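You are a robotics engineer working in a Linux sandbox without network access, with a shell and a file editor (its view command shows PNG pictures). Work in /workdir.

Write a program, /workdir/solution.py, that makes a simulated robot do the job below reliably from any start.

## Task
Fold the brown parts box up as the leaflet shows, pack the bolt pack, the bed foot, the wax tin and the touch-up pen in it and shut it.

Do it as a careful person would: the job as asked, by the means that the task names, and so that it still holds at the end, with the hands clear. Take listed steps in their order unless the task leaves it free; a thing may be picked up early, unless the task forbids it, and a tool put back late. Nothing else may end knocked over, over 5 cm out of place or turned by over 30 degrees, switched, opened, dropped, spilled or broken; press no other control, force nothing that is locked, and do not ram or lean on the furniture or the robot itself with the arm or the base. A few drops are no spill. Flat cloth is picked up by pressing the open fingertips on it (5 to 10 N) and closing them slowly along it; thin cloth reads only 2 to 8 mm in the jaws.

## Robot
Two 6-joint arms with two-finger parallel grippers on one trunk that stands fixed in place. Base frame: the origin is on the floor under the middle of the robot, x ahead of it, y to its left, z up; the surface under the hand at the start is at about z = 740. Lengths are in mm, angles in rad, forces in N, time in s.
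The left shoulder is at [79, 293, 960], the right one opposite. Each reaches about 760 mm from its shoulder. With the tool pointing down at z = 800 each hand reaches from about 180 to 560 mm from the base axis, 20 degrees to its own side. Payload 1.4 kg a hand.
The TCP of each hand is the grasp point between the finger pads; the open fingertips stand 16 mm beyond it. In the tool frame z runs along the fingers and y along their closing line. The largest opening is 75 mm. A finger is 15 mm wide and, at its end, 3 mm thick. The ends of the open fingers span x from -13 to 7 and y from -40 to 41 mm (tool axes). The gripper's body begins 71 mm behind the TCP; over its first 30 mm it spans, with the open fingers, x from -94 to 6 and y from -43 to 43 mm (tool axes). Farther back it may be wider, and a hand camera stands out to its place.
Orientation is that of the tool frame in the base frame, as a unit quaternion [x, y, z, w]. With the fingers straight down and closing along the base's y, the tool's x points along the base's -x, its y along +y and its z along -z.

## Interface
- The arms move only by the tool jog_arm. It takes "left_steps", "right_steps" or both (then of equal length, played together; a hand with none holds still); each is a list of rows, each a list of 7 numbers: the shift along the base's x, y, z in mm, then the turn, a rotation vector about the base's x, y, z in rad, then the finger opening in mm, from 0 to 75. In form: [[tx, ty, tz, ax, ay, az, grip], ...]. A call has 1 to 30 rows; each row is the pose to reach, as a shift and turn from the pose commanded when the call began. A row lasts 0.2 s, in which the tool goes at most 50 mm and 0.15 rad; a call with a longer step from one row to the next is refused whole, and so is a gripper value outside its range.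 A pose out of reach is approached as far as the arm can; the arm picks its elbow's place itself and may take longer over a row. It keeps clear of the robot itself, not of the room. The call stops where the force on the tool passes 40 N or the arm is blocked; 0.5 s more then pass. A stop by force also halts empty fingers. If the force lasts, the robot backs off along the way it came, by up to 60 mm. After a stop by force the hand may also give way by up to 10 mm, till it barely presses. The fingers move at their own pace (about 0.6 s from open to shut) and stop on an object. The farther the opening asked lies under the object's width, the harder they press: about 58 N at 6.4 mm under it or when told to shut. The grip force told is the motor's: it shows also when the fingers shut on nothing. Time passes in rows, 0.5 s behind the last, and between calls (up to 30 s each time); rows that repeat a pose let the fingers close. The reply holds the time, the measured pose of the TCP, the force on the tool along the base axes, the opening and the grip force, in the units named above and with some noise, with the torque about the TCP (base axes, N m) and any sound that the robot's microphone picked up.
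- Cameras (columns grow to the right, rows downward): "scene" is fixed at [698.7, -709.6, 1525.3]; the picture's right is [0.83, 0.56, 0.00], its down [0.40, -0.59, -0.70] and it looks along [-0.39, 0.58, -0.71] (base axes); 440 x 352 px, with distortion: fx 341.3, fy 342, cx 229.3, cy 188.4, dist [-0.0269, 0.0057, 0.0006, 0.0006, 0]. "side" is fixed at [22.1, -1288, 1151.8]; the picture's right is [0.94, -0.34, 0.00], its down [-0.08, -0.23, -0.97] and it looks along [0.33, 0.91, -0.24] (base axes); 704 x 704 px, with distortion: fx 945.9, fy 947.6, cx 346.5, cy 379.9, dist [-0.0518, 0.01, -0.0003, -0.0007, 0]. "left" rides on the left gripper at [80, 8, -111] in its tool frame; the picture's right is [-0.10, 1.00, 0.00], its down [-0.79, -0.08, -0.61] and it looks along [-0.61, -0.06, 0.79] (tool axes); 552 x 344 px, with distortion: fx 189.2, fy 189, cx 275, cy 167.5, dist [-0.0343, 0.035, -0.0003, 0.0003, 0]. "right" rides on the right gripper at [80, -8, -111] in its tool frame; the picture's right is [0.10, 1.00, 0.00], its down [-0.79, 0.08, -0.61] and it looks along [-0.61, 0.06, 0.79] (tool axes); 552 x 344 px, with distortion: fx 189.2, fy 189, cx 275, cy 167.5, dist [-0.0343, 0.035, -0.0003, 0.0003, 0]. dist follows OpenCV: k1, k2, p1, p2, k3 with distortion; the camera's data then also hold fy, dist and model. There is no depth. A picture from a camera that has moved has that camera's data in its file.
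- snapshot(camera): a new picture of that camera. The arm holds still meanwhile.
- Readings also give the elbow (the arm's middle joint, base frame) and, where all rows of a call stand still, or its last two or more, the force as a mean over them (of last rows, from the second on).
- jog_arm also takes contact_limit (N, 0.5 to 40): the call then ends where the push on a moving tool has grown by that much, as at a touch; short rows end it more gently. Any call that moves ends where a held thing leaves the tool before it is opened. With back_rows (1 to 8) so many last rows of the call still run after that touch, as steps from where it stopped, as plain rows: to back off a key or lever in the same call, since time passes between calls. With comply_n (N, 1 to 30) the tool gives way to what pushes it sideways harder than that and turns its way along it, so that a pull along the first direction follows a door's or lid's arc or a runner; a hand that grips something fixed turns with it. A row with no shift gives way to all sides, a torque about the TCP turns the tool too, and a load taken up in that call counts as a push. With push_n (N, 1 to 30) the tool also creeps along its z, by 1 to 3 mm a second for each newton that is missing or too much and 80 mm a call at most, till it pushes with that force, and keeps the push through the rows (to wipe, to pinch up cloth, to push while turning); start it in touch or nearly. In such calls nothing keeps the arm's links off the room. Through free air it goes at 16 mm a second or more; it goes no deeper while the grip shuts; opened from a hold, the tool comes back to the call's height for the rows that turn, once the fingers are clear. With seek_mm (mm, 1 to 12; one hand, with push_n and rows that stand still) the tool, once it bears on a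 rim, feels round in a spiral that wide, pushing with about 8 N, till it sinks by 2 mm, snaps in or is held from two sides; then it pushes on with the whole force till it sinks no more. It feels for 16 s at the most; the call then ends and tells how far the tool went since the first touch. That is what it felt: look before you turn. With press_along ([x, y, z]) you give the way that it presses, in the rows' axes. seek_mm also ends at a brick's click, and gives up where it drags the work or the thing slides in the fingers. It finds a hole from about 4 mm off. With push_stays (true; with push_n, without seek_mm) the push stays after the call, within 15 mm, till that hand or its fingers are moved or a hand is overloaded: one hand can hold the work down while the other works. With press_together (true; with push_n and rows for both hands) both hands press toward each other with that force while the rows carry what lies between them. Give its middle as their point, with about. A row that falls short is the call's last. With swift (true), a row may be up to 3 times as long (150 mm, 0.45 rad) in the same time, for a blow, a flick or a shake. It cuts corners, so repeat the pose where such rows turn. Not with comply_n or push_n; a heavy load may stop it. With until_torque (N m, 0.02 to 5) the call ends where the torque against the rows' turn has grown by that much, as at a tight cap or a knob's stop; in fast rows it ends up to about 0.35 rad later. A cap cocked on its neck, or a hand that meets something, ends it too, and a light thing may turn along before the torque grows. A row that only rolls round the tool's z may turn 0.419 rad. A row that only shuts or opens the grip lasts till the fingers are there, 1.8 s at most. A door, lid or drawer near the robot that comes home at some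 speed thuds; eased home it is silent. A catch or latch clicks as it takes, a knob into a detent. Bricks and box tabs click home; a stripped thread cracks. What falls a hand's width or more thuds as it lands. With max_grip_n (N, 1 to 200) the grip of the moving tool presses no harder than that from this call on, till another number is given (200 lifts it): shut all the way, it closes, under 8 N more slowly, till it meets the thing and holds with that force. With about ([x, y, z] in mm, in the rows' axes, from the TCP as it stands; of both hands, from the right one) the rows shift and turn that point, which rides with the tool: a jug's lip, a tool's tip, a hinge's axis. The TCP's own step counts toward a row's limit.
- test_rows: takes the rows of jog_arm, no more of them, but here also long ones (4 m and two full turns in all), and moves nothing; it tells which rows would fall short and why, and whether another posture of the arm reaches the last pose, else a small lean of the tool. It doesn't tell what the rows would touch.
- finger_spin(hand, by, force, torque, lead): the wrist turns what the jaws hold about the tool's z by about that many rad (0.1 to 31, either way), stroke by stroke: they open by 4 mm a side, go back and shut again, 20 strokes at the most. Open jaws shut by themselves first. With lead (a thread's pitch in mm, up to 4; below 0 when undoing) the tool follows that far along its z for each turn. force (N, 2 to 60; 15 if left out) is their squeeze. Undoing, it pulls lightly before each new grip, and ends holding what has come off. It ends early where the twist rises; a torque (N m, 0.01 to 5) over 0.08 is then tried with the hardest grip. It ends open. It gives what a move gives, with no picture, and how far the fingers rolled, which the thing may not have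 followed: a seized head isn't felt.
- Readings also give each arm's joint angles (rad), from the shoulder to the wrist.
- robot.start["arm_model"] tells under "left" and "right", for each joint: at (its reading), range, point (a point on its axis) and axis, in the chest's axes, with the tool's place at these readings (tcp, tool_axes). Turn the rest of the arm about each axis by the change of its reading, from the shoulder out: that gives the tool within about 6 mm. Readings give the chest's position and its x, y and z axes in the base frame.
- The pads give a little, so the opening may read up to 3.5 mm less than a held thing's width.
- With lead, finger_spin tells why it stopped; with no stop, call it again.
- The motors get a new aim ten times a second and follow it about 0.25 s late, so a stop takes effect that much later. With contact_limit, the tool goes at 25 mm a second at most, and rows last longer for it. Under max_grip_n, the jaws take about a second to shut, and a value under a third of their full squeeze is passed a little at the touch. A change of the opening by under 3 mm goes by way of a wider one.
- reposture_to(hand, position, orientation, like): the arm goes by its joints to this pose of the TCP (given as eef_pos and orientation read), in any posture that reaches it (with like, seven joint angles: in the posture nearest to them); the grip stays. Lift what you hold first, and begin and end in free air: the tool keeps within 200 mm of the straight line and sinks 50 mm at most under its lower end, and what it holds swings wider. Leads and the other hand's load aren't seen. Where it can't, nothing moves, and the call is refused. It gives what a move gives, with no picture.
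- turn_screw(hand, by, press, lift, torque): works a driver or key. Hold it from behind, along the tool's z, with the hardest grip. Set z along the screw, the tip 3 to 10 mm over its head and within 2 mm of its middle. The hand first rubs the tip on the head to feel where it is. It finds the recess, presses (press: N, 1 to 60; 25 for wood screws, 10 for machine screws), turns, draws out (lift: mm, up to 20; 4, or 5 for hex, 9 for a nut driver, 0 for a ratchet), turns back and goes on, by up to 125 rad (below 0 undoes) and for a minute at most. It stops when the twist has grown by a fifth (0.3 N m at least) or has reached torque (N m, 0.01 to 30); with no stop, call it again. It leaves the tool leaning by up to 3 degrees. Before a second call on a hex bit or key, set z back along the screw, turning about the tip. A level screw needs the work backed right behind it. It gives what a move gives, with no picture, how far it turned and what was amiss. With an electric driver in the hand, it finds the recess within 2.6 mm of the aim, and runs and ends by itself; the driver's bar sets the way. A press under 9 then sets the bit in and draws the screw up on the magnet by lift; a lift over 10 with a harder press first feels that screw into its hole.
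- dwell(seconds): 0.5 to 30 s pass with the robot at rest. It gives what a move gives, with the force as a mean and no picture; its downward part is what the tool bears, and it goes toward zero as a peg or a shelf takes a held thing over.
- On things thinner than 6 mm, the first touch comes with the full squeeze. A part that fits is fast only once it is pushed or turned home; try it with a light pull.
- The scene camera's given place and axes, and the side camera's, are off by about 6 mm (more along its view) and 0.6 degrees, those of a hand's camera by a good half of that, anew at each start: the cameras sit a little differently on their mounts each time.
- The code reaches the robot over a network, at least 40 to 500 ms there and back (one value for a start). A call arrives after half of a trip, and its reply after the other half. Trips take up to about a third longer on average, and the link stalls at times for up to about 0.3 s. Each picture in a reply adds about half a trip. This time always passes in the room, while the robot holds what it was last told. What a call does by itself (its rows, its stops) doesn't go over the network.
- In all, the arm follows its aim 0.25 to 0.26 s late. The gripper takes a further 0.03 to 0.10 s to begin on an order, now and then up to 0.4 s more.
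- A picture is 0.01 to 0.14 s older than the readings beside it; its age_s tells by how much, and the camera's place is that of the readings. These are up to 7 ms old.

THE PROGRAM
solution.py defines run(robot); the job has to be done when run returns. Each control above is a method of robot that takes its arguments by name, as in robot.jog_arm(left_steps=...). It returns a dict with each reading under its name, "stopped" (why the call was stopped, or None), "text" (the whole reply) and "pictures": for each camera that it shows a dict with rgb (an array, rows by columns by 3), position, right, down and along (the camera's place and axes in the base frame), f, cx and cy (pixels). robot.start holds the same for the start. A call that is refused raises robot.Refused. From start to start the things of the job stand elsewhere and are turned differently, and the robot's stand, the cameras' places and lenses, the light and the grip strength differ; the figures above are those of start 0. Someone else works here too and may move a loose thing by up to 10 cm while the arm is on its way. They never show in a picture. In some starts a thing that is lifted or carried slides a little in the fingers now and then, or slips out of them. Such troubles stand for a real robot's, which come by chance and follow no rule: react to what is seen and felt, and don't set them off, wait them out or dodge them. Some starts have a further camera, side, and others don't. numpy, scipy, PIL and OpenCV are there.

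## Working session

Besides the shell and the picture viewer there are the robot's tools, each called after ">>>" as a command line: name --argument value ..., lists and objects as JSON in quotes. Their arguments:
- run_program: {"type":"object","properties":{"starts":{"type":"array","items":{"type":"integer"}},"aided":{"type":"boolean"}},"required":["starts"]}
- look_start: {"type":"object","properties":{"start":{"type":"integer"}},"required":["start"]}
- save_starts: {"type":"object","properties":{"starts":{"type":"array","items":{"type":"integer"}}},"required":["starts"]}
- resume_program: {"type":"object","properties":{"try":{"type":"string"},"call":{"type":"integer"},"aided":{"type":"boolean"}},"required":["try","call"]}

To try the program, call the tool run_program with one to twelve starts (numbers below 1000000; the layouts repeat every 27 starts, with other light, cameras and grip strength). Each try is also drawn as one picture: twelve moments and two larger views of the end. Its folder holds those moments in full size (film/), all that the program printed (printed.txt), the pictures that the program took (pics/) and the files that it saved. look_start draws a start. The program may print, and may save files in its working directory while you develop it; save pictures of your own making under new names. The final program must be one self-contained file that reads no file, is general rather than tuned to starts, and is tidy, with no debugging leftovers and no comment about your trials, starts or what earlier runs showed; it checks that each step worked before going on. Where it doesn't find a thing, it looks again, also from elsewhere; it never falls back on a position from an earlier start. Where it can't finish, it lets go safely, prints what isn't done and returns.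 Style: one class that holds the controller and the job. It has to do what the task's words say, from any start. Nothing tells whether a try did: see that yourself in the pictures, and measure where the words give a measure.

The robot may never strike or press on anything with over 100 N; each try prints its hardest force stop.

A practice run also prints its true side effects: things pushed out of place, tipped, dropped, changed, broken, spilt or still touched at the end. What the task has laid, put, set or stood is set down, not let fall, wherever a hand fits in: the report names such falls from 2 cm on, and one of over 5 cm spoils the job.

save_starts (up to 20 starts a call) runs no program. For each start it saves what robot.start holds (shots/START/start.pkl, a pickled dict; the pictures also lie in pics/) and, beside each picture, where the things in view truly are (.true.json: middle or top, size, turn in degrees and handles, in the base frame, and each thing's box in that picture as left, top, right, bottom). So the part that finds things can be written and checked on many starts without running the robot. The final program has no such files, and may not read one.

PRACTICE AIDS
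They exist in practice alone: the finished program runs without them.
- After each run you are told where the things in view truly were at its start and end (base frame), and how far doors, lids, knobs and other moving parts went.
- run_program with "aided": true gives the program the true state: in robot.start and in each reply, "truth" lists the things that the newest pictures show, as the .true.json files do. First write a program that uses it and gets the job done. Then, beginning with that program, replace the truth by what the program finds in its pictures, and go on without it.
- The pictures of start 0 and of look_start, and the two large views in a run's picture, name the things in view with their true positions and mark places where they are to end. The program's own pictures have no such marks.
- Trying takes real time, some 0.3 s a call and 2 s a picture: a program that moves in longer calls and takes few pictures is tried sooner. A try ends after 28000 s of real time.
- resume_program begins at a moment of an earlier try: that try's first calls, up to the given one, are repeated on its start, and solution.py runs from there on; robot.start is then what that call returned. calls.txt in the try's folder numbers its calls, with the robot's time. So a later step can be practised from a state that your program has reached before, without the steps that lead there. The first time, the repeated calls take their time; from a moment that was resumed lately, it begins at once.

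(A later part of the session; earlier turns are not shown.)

```bash
cd /workdir && cat src/base.py src/core.py src/dev.py
```

```text
import os
os.environ["OMP_NUM_THREADS"] = os.environ["OPENBLAS_NUM_THREADS"] = "1"
import re
from contextlib import contextmanager, suppress
from copy import copy
from itertools import islice, product, takewhile

import numpy as np
import cv2
from scipy.spatial.transform import Rotation as Rot
from scipy.optimize import least_squares

HANDS = ("left", "right")
X, Y, Z = np.eye(3)
DOWN = np.diag([-1.0, 1.0, -1.0])
TABLE = 740.0
PRESS = 18.0  # N that pin the card to the table
SET = 0.59  # the share of a bend that a crease keeps
HOLD = 20.0  # s for which a crease is held bent so that it sets
CREASE, EAR = 340.0, 100.0  # N mm that bend a long crease, and that of an ear
TURNS = sorted(((a, b, c, np.linalg.norm([a, b, c / 3])) for a, b, c in
                product(range(-48, 49, 12), range(-48, 49, 12), range(-180, 180, 20))), key=lambda turn: turn[3])


def unit(v):
    v = np.asarray(v, float)
    return v / np.linalg.norm(v, axis=-1, keepdims=True)


def rotv(v):
    """Matrix of a rotation vector."""
    return cv2.Rodrigues(np.asarray(v, float))[0]


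def rot(axis, degrees):
    return rotv(np.asarray(axis, float) * np.radians(degrees))


def logr(R):
    return Rot.from_matrix(R).as_rotvec()


def frame(R=np.eye(3), p=(0, 0, 0)):
    T = np.eye(4)
    T[:3, :3], T[:3, 3] = R, p
    return T


def inv(T):
    return frame(T[:3, :3].T, -T[:3, :3].T @ T[:3, 3])


def apply(T, P):
    return np.asarray(P, float) @ T[:3, :3].T + T[:3, 3]


def about(point, axis, degrees):
    R = rot(axis, degrees)
    return frame(R, np.asarray(point, float) - R @ point)


def blend(A, B, s):
    return frame(rotv(s * logr(B[:3, :3] @ A[:3, :3].T)) @ A[:3, :3], (1 - s) * A[:3, 3] + s * B[:3, 3])


def wrap(a):
    return (a + np.pi) % (2 * np.pi) - np.pi


def sind(a):
    return np.sin(np.radians(a))


def cosd(a):
    return np.cos(np.radians(a))


def tool(z, x, at, point=(0, 0, 16)):
    """Tool pose with the fingers along z, the camera towards x and a point of the tool at a place."""
    z = unit(z)
    x = unit(np.asarray(x, float) - z * (z @ x))
    R = np.c_[x, np.cross(z, x), z]
    return frame(R, np.asarray(at, float) - R @ point)


def tip_at(R, place):
    return frame(R, place - 16 * R[:, 2])


def proper(T):
    """The same tool pose with right-handed axes; the gripper is its own mirror image."""
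    return T if np.linalg.det(T) > 0 else T * (1, -1, 1, 1)


def shifted(T, by):
    return frame(p=by) @ T


def level(T):
    """Only that part of a move which slides along the table."""
    return frame(rotv(logr(T[:3, :3]) * Z), T[:3, 3] * (1, 1, 0))


def withdrawn(T, by):
    return shifted(T, -by * T[:3, 2])


def twisted(T, twist):
    """T shifted (mm) and turned (degrees) about its own origin, along the base's axes."""
    return frame(rotv(np.radians(twist[3:6])) @ T[:3, :3], T[:3, 3] + twist[:3])


def twist_to(A, B):
    return np.r_[B[:3, 3] - A[:3, 3], np.degrees(logr(B[:3, :3] @ A[:3, :3].T))]


def hand_balls(opening):
    """Spheres (x, y, z, radius) that fill the gripper and its camera, in the tool's frame."""
    finger = [(3, 2, 13, 3), (-5, 2, 13, 3), (2, 3, 3, 4), (-12, 3, 3, 4), (1, 4, -9, 5), (-11, 4, -9, 5),
              (-22, 4, -9, 5), (0, 6, -22, 7), (-16, 6, -22, 7), (-31, 6, -22, 7), (-3, 9, -37, 10),
              (-22, 9, -37, 10), (-42, 9, -37, 10), (-6, 13, -56, 14), (-32, 13, -56, 14),
              (-58, 13, -56, 14), (-83, 13, -61, 14)]
    balls = [(x, s * (y + opening / 2), z, r) for s in (1, -1) for x, y, z, r in finger]
    balls += [(x, y, -76, 17) for x in (-8, -44, -80) for y in (-30, 0, 30)]
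    balls += [(-44, 0, z, 31) for z in (-105, -135, -165, -190)]
    balls += [(-82, 0, -97, 18), (10, 0, -122, 10), (35, 0, -122, 10), (60, 0, -122, 12), (88, 0, -120, 25)]
    return np.array(balls, float)


class Arm:
    """Kinematics, springiness and bulk of one arm, in the base frame."""
    USED = [0, 1, 3, 4, 5, 6]
    LEVEL = np.array([0, 0, np.pi / 2, 0, np.pi / 2, 0])
    STIFF = np.array([80, 80, 80, 10, 10, 10]) * 1e3

    def __init__(self, model, chest):
        self.q0 = np.array(model["at"])[self.USED]
        self.range = np.array(model["range"])[self.USED]
        self.point = np.array(model["point"])[self.USED] + chest
        self.axis = unit(np.array(model["axis"])[self.USED])
        axes = Rot.from_matrix(np.array(model["tool_axes"]).T).as_matrix()
        self.tool0 = frame(axes, np.array(model["tcp"]) + chest)
        self.point, self.axis, self.tool0 = self.chain(self.LEVEL)
        self.q0 = self.LEVEL
        self.point[4, 2] = self.point[5, 2]

    def chain(self, q):
        """Joint points, joint axes and the tool's pose at these joint angles."""
        R, t, points, axes = np.eye(3), np.zeros(3), [], []
        for p, a, d in zip(self.point, self.axis, q - self.q0):
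            points.append(R @ p + t)
            axes.append(R @ a)
            R = R @ rotv(a * d)
            t = points[-1] - R @ p
        return np.array(points), np.array(axes), frame(R, t) @ self.tool0

    def jacobian(self, q, point):
        points, axes, _ = self.chain(q)
        return np.vstack([np.cross(axes, point - points).T, axes.T])

    def solve(self, T):
        """Joint angles for a pose, and the least room (rad) that they leave to the joints' ends."""
        P, A, T = self.point, self.axis, proper(T)
        w = apply(T @ inv(self.tool0), P[4]) - P[0]
        azimuth = np.arctan2(w[1], w[0])
        M = rotv(-azimuth * Z) @ T[:3, :3] @ self.tool0[:3, :3].T
        pitch, swing = np.arctan2(-M[2, 0], M[0, 0]), np.arcsin(np.clip(M[1, 0], -1, 1))
        roll = np.arctan2(-M[1, 2], M[1, 1])
        link = P[4, 0] - P[3, 0]
        out = np.hypot(w[0], w[1]) - link * np.cos(pitch) - (P[1, 0] - P[0, 0])
        up = w[2] + P[0, 2] - P[1, 2] + link * np.sin(pitch)
        a, b, c = P[2, 2] - P[1, 2], np.linalg.norm(P[3] - P[2]), np.hypot(out, up)
        cosine = (c * c - a * a - b * b) / (2 * a * b)
        bend = np.arccos(np.clip(cosine, -1, 0.99))
        q2 = np.arctan2(out, up) - np.arctan2(b * np.sin(bend), a + b * np.cos(bend))
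        q3 = bend + np.arctan2(P[3, 2] - P[2, 2], P[3, 0] - P[2, 0])
        q = np.array([azimuth * A[0, 2], q2, q3, wrap(pitch - q2 - q3 + np.pi / 2),
                      np.pi / 2 + swing * A[4, 2], roll * A[5, 0]])
        room = min(np.min(q - self.range[:, 0]), np.min(self.range[:, 1] - q), (a + b - c) / 100)
        return q, room

    def within_reach(self, T):
        """A pose drawn back as far as it has to be for the arm not to be overstretched."""
        q, room = self.solve(T)
        return T if room > 0.015 else frame(T[:3, :3], self.chain(q)[2][:3, 3])

    def loaded(self, T, point, force, moment=(0, 0, 0)):
        """The pose to command so that the tool rests at T while a point of it pushes (N) and twists (N mm)."""
        q = self.solve(T)[0]
        J = self.jacobian(q, apply(T, point))
        return self.chain(q + J.T @ np.r_[force, moment] / self.STIFF)[2] @ inv(self.chain(q)[2]) @ T

    def flaws(self, T):
        """The twist of the tool for one spread of each flaw: joint zeros, sag, the arm's seat, the tool's seat."""
        T = proper(T)
        q = self.solve(T)[0]
        P, A, _ = self.chain(q)
        J = self.jacobian(q, T[:3, 3]) * np.repeat([np.pi / 180, 1], 3)[:, None]
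        sag = [np.cross(A[j], (P[j + 1:5] - P[j]).sum(0))[2] / 1000 for j in (1, 2, 3)]
        seat = np.kron(np.diag([1.5, 0.3]), T[:3, :3])
        return np.c_[J * (1.2, 1.2, 1.2, 2.5, 2.5, 2.5), J[:, 1:4] * sag, 4 * np.eye(6, 3), seat]

    def balls(self, T, opening):
        """Spheres (x, y, z, radius) that fill the arm and its hand at a pose."""
        P, A, _ = self.chain(self.solve(T)[0])
        hand = hand_balls(opening)
        links = [[*(P[1] + s * (P[2] - P[1])), 42] for s in np.linspace(0.6, 1, 3)]
        links += [[*(P[2] + s * (P[3] - P[2])), 42] for s in np.linspace(0.15, 1, 7)]
        links += [[*(P[4] + 66 * A[4] * self.axis[4, 2]), 47]]
        return np.vstack([np.c_[apply(T, hand[:, :3]), hand[:, 3]], links])


def gap(a, b):
    """Clearance between two sets of spheres."""
    return np.min(np.linalg.norm(a[:, None, :3] - b[None, :, :3], axis=2) - a[:, None, 3] - b[None, :, 3])


def lowest(balls):
    """How high the lowest of some spheres is over the table."""
    return np.min(balls[:, 2] - balls[:, 3]) - TABLE


def other_hand(h):
    return HANDS[h == "left"]


class Failed(Exception):
    """A step did not work."""


class Cramped(Failed):
    """The hands have no room for a step."""


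class Unfinished(Exception):
    """A step did not work however often it was tried."""


class Job:
    """The controller and the job."""
    FLAWS = {"left": slice(0, 18), "right": slice(18, 36), "scene": slice(36, 42), "side": slice(42, 48)}

    def __init__(self, robot):
        self.robot, self.reply = robot, robot.start
        self.arm = {h: Arm(robot.start["arm_model"][h], np.array([0, 0, 960.0])) for h in HANDS}
        self.aim = {h: self.read(h) for h in HANDS}
        self.grip = dict.fromkeys(HANDS, 75.0)
        self.fixed = [camera for camera in ("scene", "side") if camera in robot.start["pictures"]]
        self.flaws, self.flaws_known = np.zeros(48), np.eye(48)
        self.mount, self.trim = {}, {}
        for h in HANDS:
            view = View(robot.start["pictures"][h])
            self.mount[h] = camera_mount(view, inv(self.read(h)) @ view.pose, self.opening(h))
        self.box, self.angles = None, dict.fromkeys(PANELS, 0.0)
        self.leaflet, self.edge, self.wall = None, 0, np.inf
        self.items, self.packed, self.carried, self.white = {}, [], {}, {}
        self.seen, self.poses, self.locked = dict(self.angles), {}, False
        self.clicks = self.attempt = 0

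    # Readings

    def note(self, reply):
        self.reply = reply
        self.clicks += reply["text"].count("click")

    def wait(self, seconds):
        self.note(self.robot.dwell(seconds=seconds))

    def read(self, h):
        return frame(Rot.from_quat(self.reply[h + "_orientation"]).as_matrix(), self.reply[h + "_eef_pos"])

    def opening(self, h):
        return self.reply[h + "_opening"]

    def corrected(self, h, T, sign=1):
        """The true pose that goes with a reading, or with sign -1 the reading that goes with a true pose."""
        return twisted(proper(T), sign * (self.arm[h].flaws(T) @ self.flaws[self.FLAWS[h]] + self.trim.get(h, 0)))

    def at(self, h):
        return self.corrected(h, self.read(h))

    def maps(self, box=None, **angles):
        return fold(self.box if box is None else box, {**self.angles, **angles})

    @contextmanager
    def supposing(self, box, **angles):
        """Plan for a while as if the box lay otherwise."""
        before = self.box, self.angles
        self.box, self.angles = box, {**self.angles, **angles}
        try:
            yield
        finally:
            self.box, self.angles = before

    # Seeing

    def look(self, *cameras):
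        views = []
        for camera in cameras:
            view = View(self.robot.snapshot(camera=camera)["pictures"][camera])
            view.camera, view.white = camera, self.white.get(camera)
            if camera in HANDS:
                view.tool = self.read(camera)
                view.flaws = self.arm[camera].flaws(view.tool)
            else:
                view.tool = view.pose
                view.flaws = np.kron(np.eye(2), view.pose[:3, :3]) * (5, 5, 10, 0.5, 0.5, 0.5)
            view.pose = self.camera_pose(view, self.flaws)
            for h in HANDS:
                if h == camera:
                    view.hide_fingers(self.mount[h], self.opening(h))
                else:
                    view.hide_balls(self.arm[h].balls(self.at(h), self.opening(h)))
            views.append(view)
        return views

    def camera_pose(self, view, flaws, play=0):
        pose = twisted(view.tool, view.flaws @ flaws[self.FLAWS[view.camera]] + play)
        return pose @ self.mount.get(view.camera, np.eye(4))

    def fit(self, views, shift=8, turn=3, lift=0, learn=False, **loose):
        """Fit the box to pictures; the arguments tell how far its place and each crease's angle may be off.

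        Gives the share of the edge points in sight that were found.
        """
        names, box, angles = list(loose), self.box, dict(self.angles)
        spread = np.r_[shift, shift, lift + 0.3, lift / 3 + 0.1, lift / 2 + 0.1, turn, list(loose.values())]
        start, stops = [angles[name] for name in names], [STOPS.get(name, 150) for name in names]
        own = 48 + len(spread)
        play = [np.repeat([0.8, 0.15], 3) * (1 if view.camera in HANDS else 0.1) for view in views]
        prior = np.eye(own + 6 * len(views))
        prior[:48, :48] = self.flaws_known
        x = np.zeros(len(prior))

        def state(x):
            step = x[48:own] * spread
            return twisted(box, step[:6]), {**angles, **dict(zip(names, np.minimum(start + step[6:], stops)))}

        def camera(x, i):
            return self.camera_pose(views[i], self.flaws + x[:48], x[own + 6 * i:own + 6 * i + 6] * play[i])
        steps = 0.01 * np.eye(len(x))
        rim = placed(fold(*state(x)), RIM_PANEL, RIM)
        doubt = np.sqrt(sum((((placed(fold(*state(steps[k])), RIM_PANEL, RIM) - rim) * 100) ** 2).sum(1)
                            for k in range(48, own)) + (100 if learn else 9))
        for share in (2, 1.5, 1.1, 0.8, 0.5, 0.3, 0.2, 0.1, 0.1):
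            maps = fold(*state(x))
            varied = {k: fold(*state(x + steps[k])) for k in range(48, own)}
            rows, misses, weights, scales = [], [], [], []
            for i, view in enumerate(views):
                pose = camera(x, i)
                index, flat, found, normals, weight = card_edges(view, pose, maps, np.maximum(share * doubt, 3))
                points = placed(maps, RIM_PANEL[index], flat)
                pixels = view.project(points, pose)
                J = np.zeros((len(index), len(x)))
                for k, other in varied.items():
                    J[:, k] = ((view.project(placed(other, RIM_PANEL[index], flat), pose) - pixels) * normals).sum(1)
                for k in [*range(48)[self.FLAWS[view.camera]], *range(own + 6 * i, own + 6 * i + 6)]:
                    J[:, k] = ((view.project(points, camera(x + steps[k], i)) - pixels) * normals).sum(1)
                pixel = np.linalg.norm(points - pose[:3, 3], axis=1) / view.focal[0]
                noise = np.hypot(0.7, 0.6 / pixel)
                rows.append(100 * J / noise[:, None])
                misses.append(((found - pixels) * normals).sum(1) / noise)
                scales.append(np.maximum(share * doubt[index] / pixel / noise / 5, 0.8))
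                weights.append(np.maximum(weight, 0))
            J, miss, weight, scale = map(np.concatenate, (rows, misses, weights, scales))
            step = np.zeros(len(x))
            for widen in (4, 2, 1, 1, 1):
                trust = weight ** 2 / (1 + ((miss - J @ step) / (widen * scale)) ** 2) ** 2 / scale
                known = prior + J.T @ (trust[:, None] * J)
                step = np.linalg.solve(known, J.T @ (trust * miss) - prior @ x)
            x += step
        self.box, self.angles = state(x)
        for i, view in enumerate(views):
            view.pose = camera(x, i)
        if learn:
            self.flaws, self.flaws_known = self.flaws + x[:48], np.linalg.inv(np.linalg.inv(known)[:48, :48])
        return np.sum((weight > 0) & (abs(miss - J @ step) < 2)) / (len(miss) + 5)

    # Moving

    def move(self, paths, grip=None, speed=20, spin=0.1, hold=0, squeeze=200):
        """Lead each hand through its list of true poses, all lists in step."""
        paths = {h: [self.corrected(h, T, -1) for T in np.reshape(paths.get(h, []), (-1, 4, 4))] or [self.aim[h]]
                 for h in HANDS}
        grips = {h: np.atleast_1d((grip or {}).get(h, self.grip[h])) for h in paths}

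        def leg(start, goal):
            ways = [np.linalg.norm(twist_to(start[h], goal[h][0]).reshape(2, 3), axis=1) for h in HANDS]
            count = int(np.max(np.array(ways) / (speed, np.degrees(spin)))) + 1
            return [{h: (self.arm[h].within_reach(blend(start[h], T, (i + 1) / count)), opening)
                     for h, (T, opening) in goal.items()} for i in range(count)]
        rows, last = [], self.aim
        for k in range(max(map(len, paths.values()))):
            goal = {h: path[min(k, len(path) - 1)] for h, path in paths.items()}
            self.grip.update({h: float(grips[h][min(k, len(grips[h]) - 1)]) for h in paths})
            rows += leg(last, {h: (goal[h], self.grip[h]) for h in HANDS})
            last = goal
        rows += rows[-1:] * hold
        while rows:
            batch = rows[:30]
            steps = {h + "_steps": [self.row(h, *row[h]) for row in batch] for h in paths}
            try:
                self.note(self.robot.jog_arm(**steps, max_grip_n=squeeze))
            except self.robot.Refused as refusal:
                raise Failed(f"a move was refused: {refusal}") from refusal
            stopped, cut_short = self.reply["stopped"], re.search(r"row (\d+)", self.reply["text"])
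            played = int(cut_short[1]) if cut_short else len(batch)
            self.aim = {h: self.read(h) if stopped else batch[:played][-1][h][0] for h in HANDS}
            if stopped and "left the tool" not in self.reply["text"]:
                raise Failed("a hand met something")
            if stopped and self.carried:
                raise Failed("an item slipped from the fingers")
            rows = rows[max(played - bool(stopped), 1):]
            rows = rows and leg(self.aim, rows[0]) + rows[1:]

    def row(self, h, T, grip):
        twist = twist_to(self.aim[h], T)
        return [*map(float, twist[:3]), *map(float, np.radians(twist[3:])), grip]

    def fingers(self, h, opening):
        self.move({h: []}, {h: opening})
        return self.opening(h)

    def settle(self, h, goal, within=1.5, tries=3):
        """Work the friction's lag out of a hand that is in free air."""
        for _ in range(tries):
            miss = twist_to(self.at(h), proper(goal))
            if np.linalg.norm(miss[:3]) < within or np.linalg.norm(miss[:3]) > 15:
                break
            self.move({h: twisted(self.corrected(h, self.aim[h]), 0.8 * miss)}, speed=3)

    def enter(self, h, goal, last):
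        """Go to a pose along the fingers, and work the lag out before the last stretch."""
        self.move({h: withdrawn(goal, last)}, speed=12)
        self.settle(h, withdrawn(goal, last), 2.5)
        self.move({h: shifted(self.corrected(h, self.aim[h]), last * goal[:3, 2])}, speed=10)

    def leaflet_gap(self, balls):
        beyond = abs(apply(inv(self.leaflet), balls[:, :3]) - (0, 149, -50)) - (210, 149, 50)
        return np.min(box_distance(beyond) - balls[:, 3]) - 18

    def clearance(self, balls, but=None):
        """How much farther than they need to be some spheres are from all that must not be touched."""
        rooms = [stand_gap(balls) - 8, self.wall - 35 - np.max(balls[:, 1] + balls[:, 3])]
        if self.leaflet is not None:
            rooms.append(self.leaflet_gap(balls))
        low = balls[balls[:, 2] - balls[:, 3] < TABLE + 50]
        if len(low):
            rooms += [gap(low, item_balls(name, T)) for name, T in self.items.items() if name != but]
        return min(rooms)

    def box_clearance(self, box):
        return self.clearance(np.c_[placed(self.maps(box), RIM_PANEL, RIM), np.zeros(len(RIM))])

    def room(self, h, T, opening, maps, other):
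        """How much more clearance than it needs a hand's arm has at a pose, with what it carries."""
        reach = self.arm[h].solve(T)[1]
        if reach < 0.05:
            return 300 * (reach - 0.05)
        balls = self.arm[h].balls(T, opening)
        if h in self.carried:
            balls = np.vstack([balls, item_balls(self.carried[h][0], T @ self.carried[h][1])])
        rooms = [self.clearance(balls) - 5, lowest(balls) - 10, gap(balls, other) - 30]
        if maps:
            near = balls[balls[:, 2] - balls[:, 3] < placed(maps, RIM_PANEL, RIM)[:, 2].max() + 30]
            rooms += [panel_gap(near, maps[name], name).min() - 14 for name in PANELS if len(near)]
        return min(rooms)

    def travel(self, h, goal, opening=None, maps=None):
        """Take a hand through free air to a pose, by a way that is clear of everything known."""
        arm, o = self.arm[h], other_hand(h)
        self.trim.pop(h, None)
        opening = self.grip[h] if opening is None else opening
        other = np.vstack([self.arm[o].balls(T, self.opening(o)) for T in (self.at(o), self.aim[o])])
        maps, wide = maps or (None if self.box is None else self.maps()), max(opening, self.opening(h))
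        ends = [self.corrected(h, self.aim[h]), proper(goal)]
        (first, _), (last, reach) = (arm.solve(T) for T in ends)
        if reach < 0.005:
            raise Cramped(f"the {h} hand cannot reach far enough")
        slack = [min(0, self.room(h, T, wide, maps, other)) - 1 for T in ends]

        def poses(vias):
            stops = [first, *vias, last]
            return [arm.chain(a + (b - a) * s)[2] for a, b in zip(stops, stops[1:])
                    for s in np.linspace(0, 1, int(abs(b - a).max() / 0.06) + 2)[1:]]

        def clear(path):
            for T in path[len(path) // 2::4] + path:
                allowed = min([0] + [s for s, end in zip(slack, ends) if np.linalg.norm(twist_to(T, end)) < 35])
                if self.room(h, T, wide, maps, other) < allowed:
                    return False
            return True

        def ways():
            yield []
            chance = np.random.default_rng(0)
            for size in np.linspace(30, 260, 700):
                vias, swing = [], chance.choice([0, 0, 0.5, 1])
                for share in sorted(chance.choice([0, 0.3, 0.5, 0.7, 1], chance.integers(1, 4), replace=False)):
                    T = arm.chain(first + share * (last - first) - swing * size / 300 * np.eye(6)[1])[2]
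                    wander = chance.normal(size=6) * size * (0.4, 0.4, 0.3, 0.1, 0.1, 0.1) * (1 - swing / 2)
                    vias.append(arm.solve(twisted(shifted(T, (1 - swing) * size * (0.6 * Z - 0.3 * T[:3, 2])), wander)))
                if all(reach > 0.05 for _, reach in vias):
                    yield [q for q, _ in vias]
        for vias in ways():
            path = poses(vias)
            if clear(path):
                self.move({h: path[:-1] + [goal]}, {h: opening}, speed=30 if self.carried else 45, spin=0.14)
                if np.linalg.norm(twist_to(self.at(h), ends[1])) > 30:
                    raise Failed(f"the {h} hand fell short")
                return
        raise Cramped(f"the {h} hand found no clear way")

import pickle, glob, time, traceback
np.set_printoptions(suppress=True,precision=1,linewidth=200,legacy='1.25')
NAMES={'front wall':'front','wall top':'top','inner wall':'inner','back wall':'back','lid':'lid','lid flap':'flap'}
for _w,_m in (('left','-'),('right','+')): NAMES.update({_w+' side':'side'+_m,_w+' front ear':'front ear'+_m,_w+' back ear':'back ear'+_m,_w+' lid wing':'wing'+_m})
def ab(n): return n.replace('front ear','fe').replace('back ear','be').replace('side','s').replace('wing','w')
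def fmt(v,d=0): return ','.join(f'{round(x,d)+0.:.{d}f}' for x in np.ravel(v))
class Spy:
    def __init__(s,robot):
        s.r=robot; s.start=robot.start; s.Refused=robot.Refused; s.n=0; s.log=open('log.pkl','wb'); s.truth={}; s.age={}; s.f=open('log.txt','w'); s.note(robot.start); s.moved=0; s.bad=0
    def pr(s,*a): print(*a,file=s.f); s.f.flush()
    def note(s,r):
        for t in r.get('truth') or []: s.truth[t['name']]=t; s.age[t['name']]=s.n
    def __getattr__(s,name):
        def call(**kw):
            r=getattr(s.r,name)(**kw); s.n+=1; s.note(r)
            if name!='snapshot':
                s.moved=s.n
                extra=[l for l in r['text'].split('\n') if not l.startswith(('left_','right_','chest','time_s','left joints','right joints','stops so far'))]
                if extra: s.pr('  !!',s.n,[x.replace('hand out of reach, approached as far as the arm can','OOR')[:130] for x in extra])
            pickle.dump(dict(n=s.n,name=name,kw=kw,r={k:v for k,v in r.items() if k!='pictures'}),s.log); s.log.flush()
            return r
        return call
class Dev(Job):
    def pr(s,*a): s.robot.pr(*a)
    def tparts(s):
        flip=s.box is not None and np.linalg.det(s.box)<0; o={}
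        for n,t in s.robot.truth.items():
            if n[16:] in NAMES and s.robot.age[n]>=s.robot.moved:
                k=NAMES[n[16:]]; o[k.translate(str.maketrans('+-','-+')) if flip else k]=t
        return o
    def tang(s): return {k:t['now'] for k,t in s.tparts().items()}
    def tbox(s):
        b=s.robot.truth['brown parts box']; P=s.tparts(); flip=s.box is not None and np.linalg.det(s.box)<0
        a=[(0,0,1.5)];w=[b['centre']]
        for k,t in P.items():
            if PANELS[k][0]=='base':
                u=np.cross(PANELS[k][2],Z)*(-1 if flip else 1)
                for d in (-60,60): a.append(PANELS[k][1]+d*u); w.append(np.array(t['pivot'])+d*np.array(t['axis']))
        S=np.diag([-1. if flip else 1,1,1])
        if len(a)<3: return frame(rot(Z,b['yaw'])@S,[*b['centre'][:2],740])
        a=np.array(a)@S;w=np.array(w);R=Rot.align_vectors(w-w.mean(0),a-a.mean(0))[0].as_matrix()
        return frame(R@S,w.mean(0)-R@a.mean(0))
    def st(s,tag,h=None,pt=(0,0,16)):
        o=f'{s.robot.n} {tag}'
        if h: o+=f' {h[0]} tip {fmt(apply(inv(s.box)@s.at(h),pt))} g {s.opening(h)}/{s.reply[h+"_grip_force"]:.0f}'
        if s.robot.truth:
            o+=f' | dB {fmt(twist_to(s.box,s.tbox())[[0,1,2,5]])} '+' '.join(f'{ab(k)}={v:.0f}' for k,v in sorted(s.tang().items()) if abs(v-s.shown.get(k,0))>1.4 and not s.shown.update({k:v}))
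        s.pr(o)
    shown={}; pics=[]
    def look(s,*cams):
        V=[]
        for c in cams: V+=super().look(c); V[-1].n=s.robot.n
        return V
    def snap(s,*cams):
        for v in s.look(*cams): s.draw(v,False)
    def draw(s,v,model=True):
        im=v.rgb.astype(np.uint8).copy()
        if model:
            maps=s.maps(); i,flat,found,n,w=card_edges(v,v.pose,maps,np.full(len(RIM),3.))
            for u,ww in zip(v.project(placed(maps,RIM_PANEL[i],flat)),w): cv2.circle(im,tuple(u.round().astype(int).tolist()),1 if v.camera in HANDS else 0,(0,255,0) if ww>.7 else (0,0,255) if ww>0 else (255,0,0),-1)
        if v.camera not in HANDS and s.box is not None:
            c=v.project(apply(s.box,[0,40,30])); k=np.linalg.norm(v.pose[:3,3]-s.box[:3,3])/v.focal[0]/1.0
            im=cv2.warpAffine(im,np.array([[k,0,276-k*c[0]],[0,k,172-k*c[1]]]),(552,344),flags=cv2.INTER_CUBIC)
        cv2.imwrite(f'ov_{v.n:04d}.jpg',cv2.putText(im,f'{v.n} {v.camera}',(5,20),0,.6,(255,0,0),2)[...,::-1],[1,93])
    def dbg(s,tag,c):
        if VERBOSE is True or any(tag.startswith(v) for v in VERBOSE): s.snap(c); s.st(tag,c if c in HANDS else None)
    def terr(s,name):
        t=s.robot.truth.get(name)
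        if not t or name not in s.items: return ''
        T=s.items[name]; return f"err {fmt(np.array(t['centre'][:2])-T[:2,3])},{(np.degrees(np.arctan2(T[1,0],T[0,0]))-t['yaw']+45)%90-45:.0f} z{t['centre'][2]:.0f}"
    def keep(s,kind,views,**kw):
        pickle.dump(dict(state=s.state(),views=[{**{k:x for k,x in v.__dict__.items() if k not in('log','traits','rgb')},'hidden':np.packbits(v.hidden>0)} for v in views],tang=s.tang(),tbox=s.tbox() if s.robot.truth else None,**kw),open(f'{kind}_{s.robot.n:04d}.pkl','wb'))
    def update(s,views,names=(),lift=0):
        s.keep('obs',views,names=names,lift=lift); b0=s.box; t=time.time()
        r=super().update(views,names,lift); T=s.tang()
        o=f'{s.robot.n} obs {r:.2f} box {fmt(s.box[:2,3])},{np.degrees(np.arctan2(s.box[1,0],s.box[0,0])):.0f} mv {fmt(twist_to(b0,s.box)[range(6) if lift else [0,1,5]])}'
        if s.robot.truth: o+=f' err {fmt(twist_to(s.box,s.tbox())[[0,1,2,5]])}'
        s.pr(o,*[f'{ab(k)}={s.angles[k]:.0f}'+(f'({T[k]:.0f})' if k in T else '') for k in PANELS if k in names or abs(T.get(k,s.angles[k])-s.angles[k])>6])
        for v in views: s.draw(v)
        if CHEAT and s.robot.truth: s.cheat(); return 1
        return r
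    def state(s): return {k:v for k,v in s.__dict__.items() if k not in('robot','arm')}
    def mark(s,tag=''):
        pickle.dump(s.state(),open(f'mark_{s.robot.moved}.pkl','wb')); tag and s.pr(f'== {tag} #{s.attempt} M{s.robot.moved} t={s.reply["time_s"]:.0f} real={time.time()-T0:.0f} cpu={time.process_time():.0f}')
    def cheat(s):
        s.box=s.tbox(); s.angles.update(s.tang())
T0=time.time(); VERBOSE=(); CHEAT=False; STOP=99
cv2.setNumThreads(1)
def main(j):
    for j.stage in range(getattr(j,'stage',0),min(STOP,len(j.stages()))):
        j.mark(); list(j.stages().values())[j.stage]()
    j.stage+=1; j.mark('END')
def run(robot):
    spy=Spy(robot)
    if 'RESUME' in globals():
        j=Dev.__new__(Dev); j.__dict__.update(pickle.load(open('/workdir/runs/%03d_start%d'%tuple(map(int,RESUME[0].split('.')))+f'/mark_{RESUME[1]}.pkl','rb'))); j.robot=spy; j.arm={h:Arm(j.model[h],np.array([0,0,960.])) for h in HANDS}; spy.n=spy.moved=RESUME[1]; spy.note(robot.start); j.__dict__.setdefault('seen',dict(j.angles)); j.__dict__.setdefault('locked',j.clicks>1); j.locked and j.angles.update(TRAY); j.poses={n:j.work_pose(*l) for n,l in WORK.items()}; j.stage=globals().get('STAGE',j.stage)
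    else: j=Dev(spy); j.model=robot.start['arm_model']
    try: main(j)
    except (Failed,Unfinished) as e: spy.pr('GAVE UP',repr(e))
    except Exception: spy.pr('\n'.join(l[:150] for l in traceback.format_exc().split('\n') if l.strip(' ~^'))[-600:])
```

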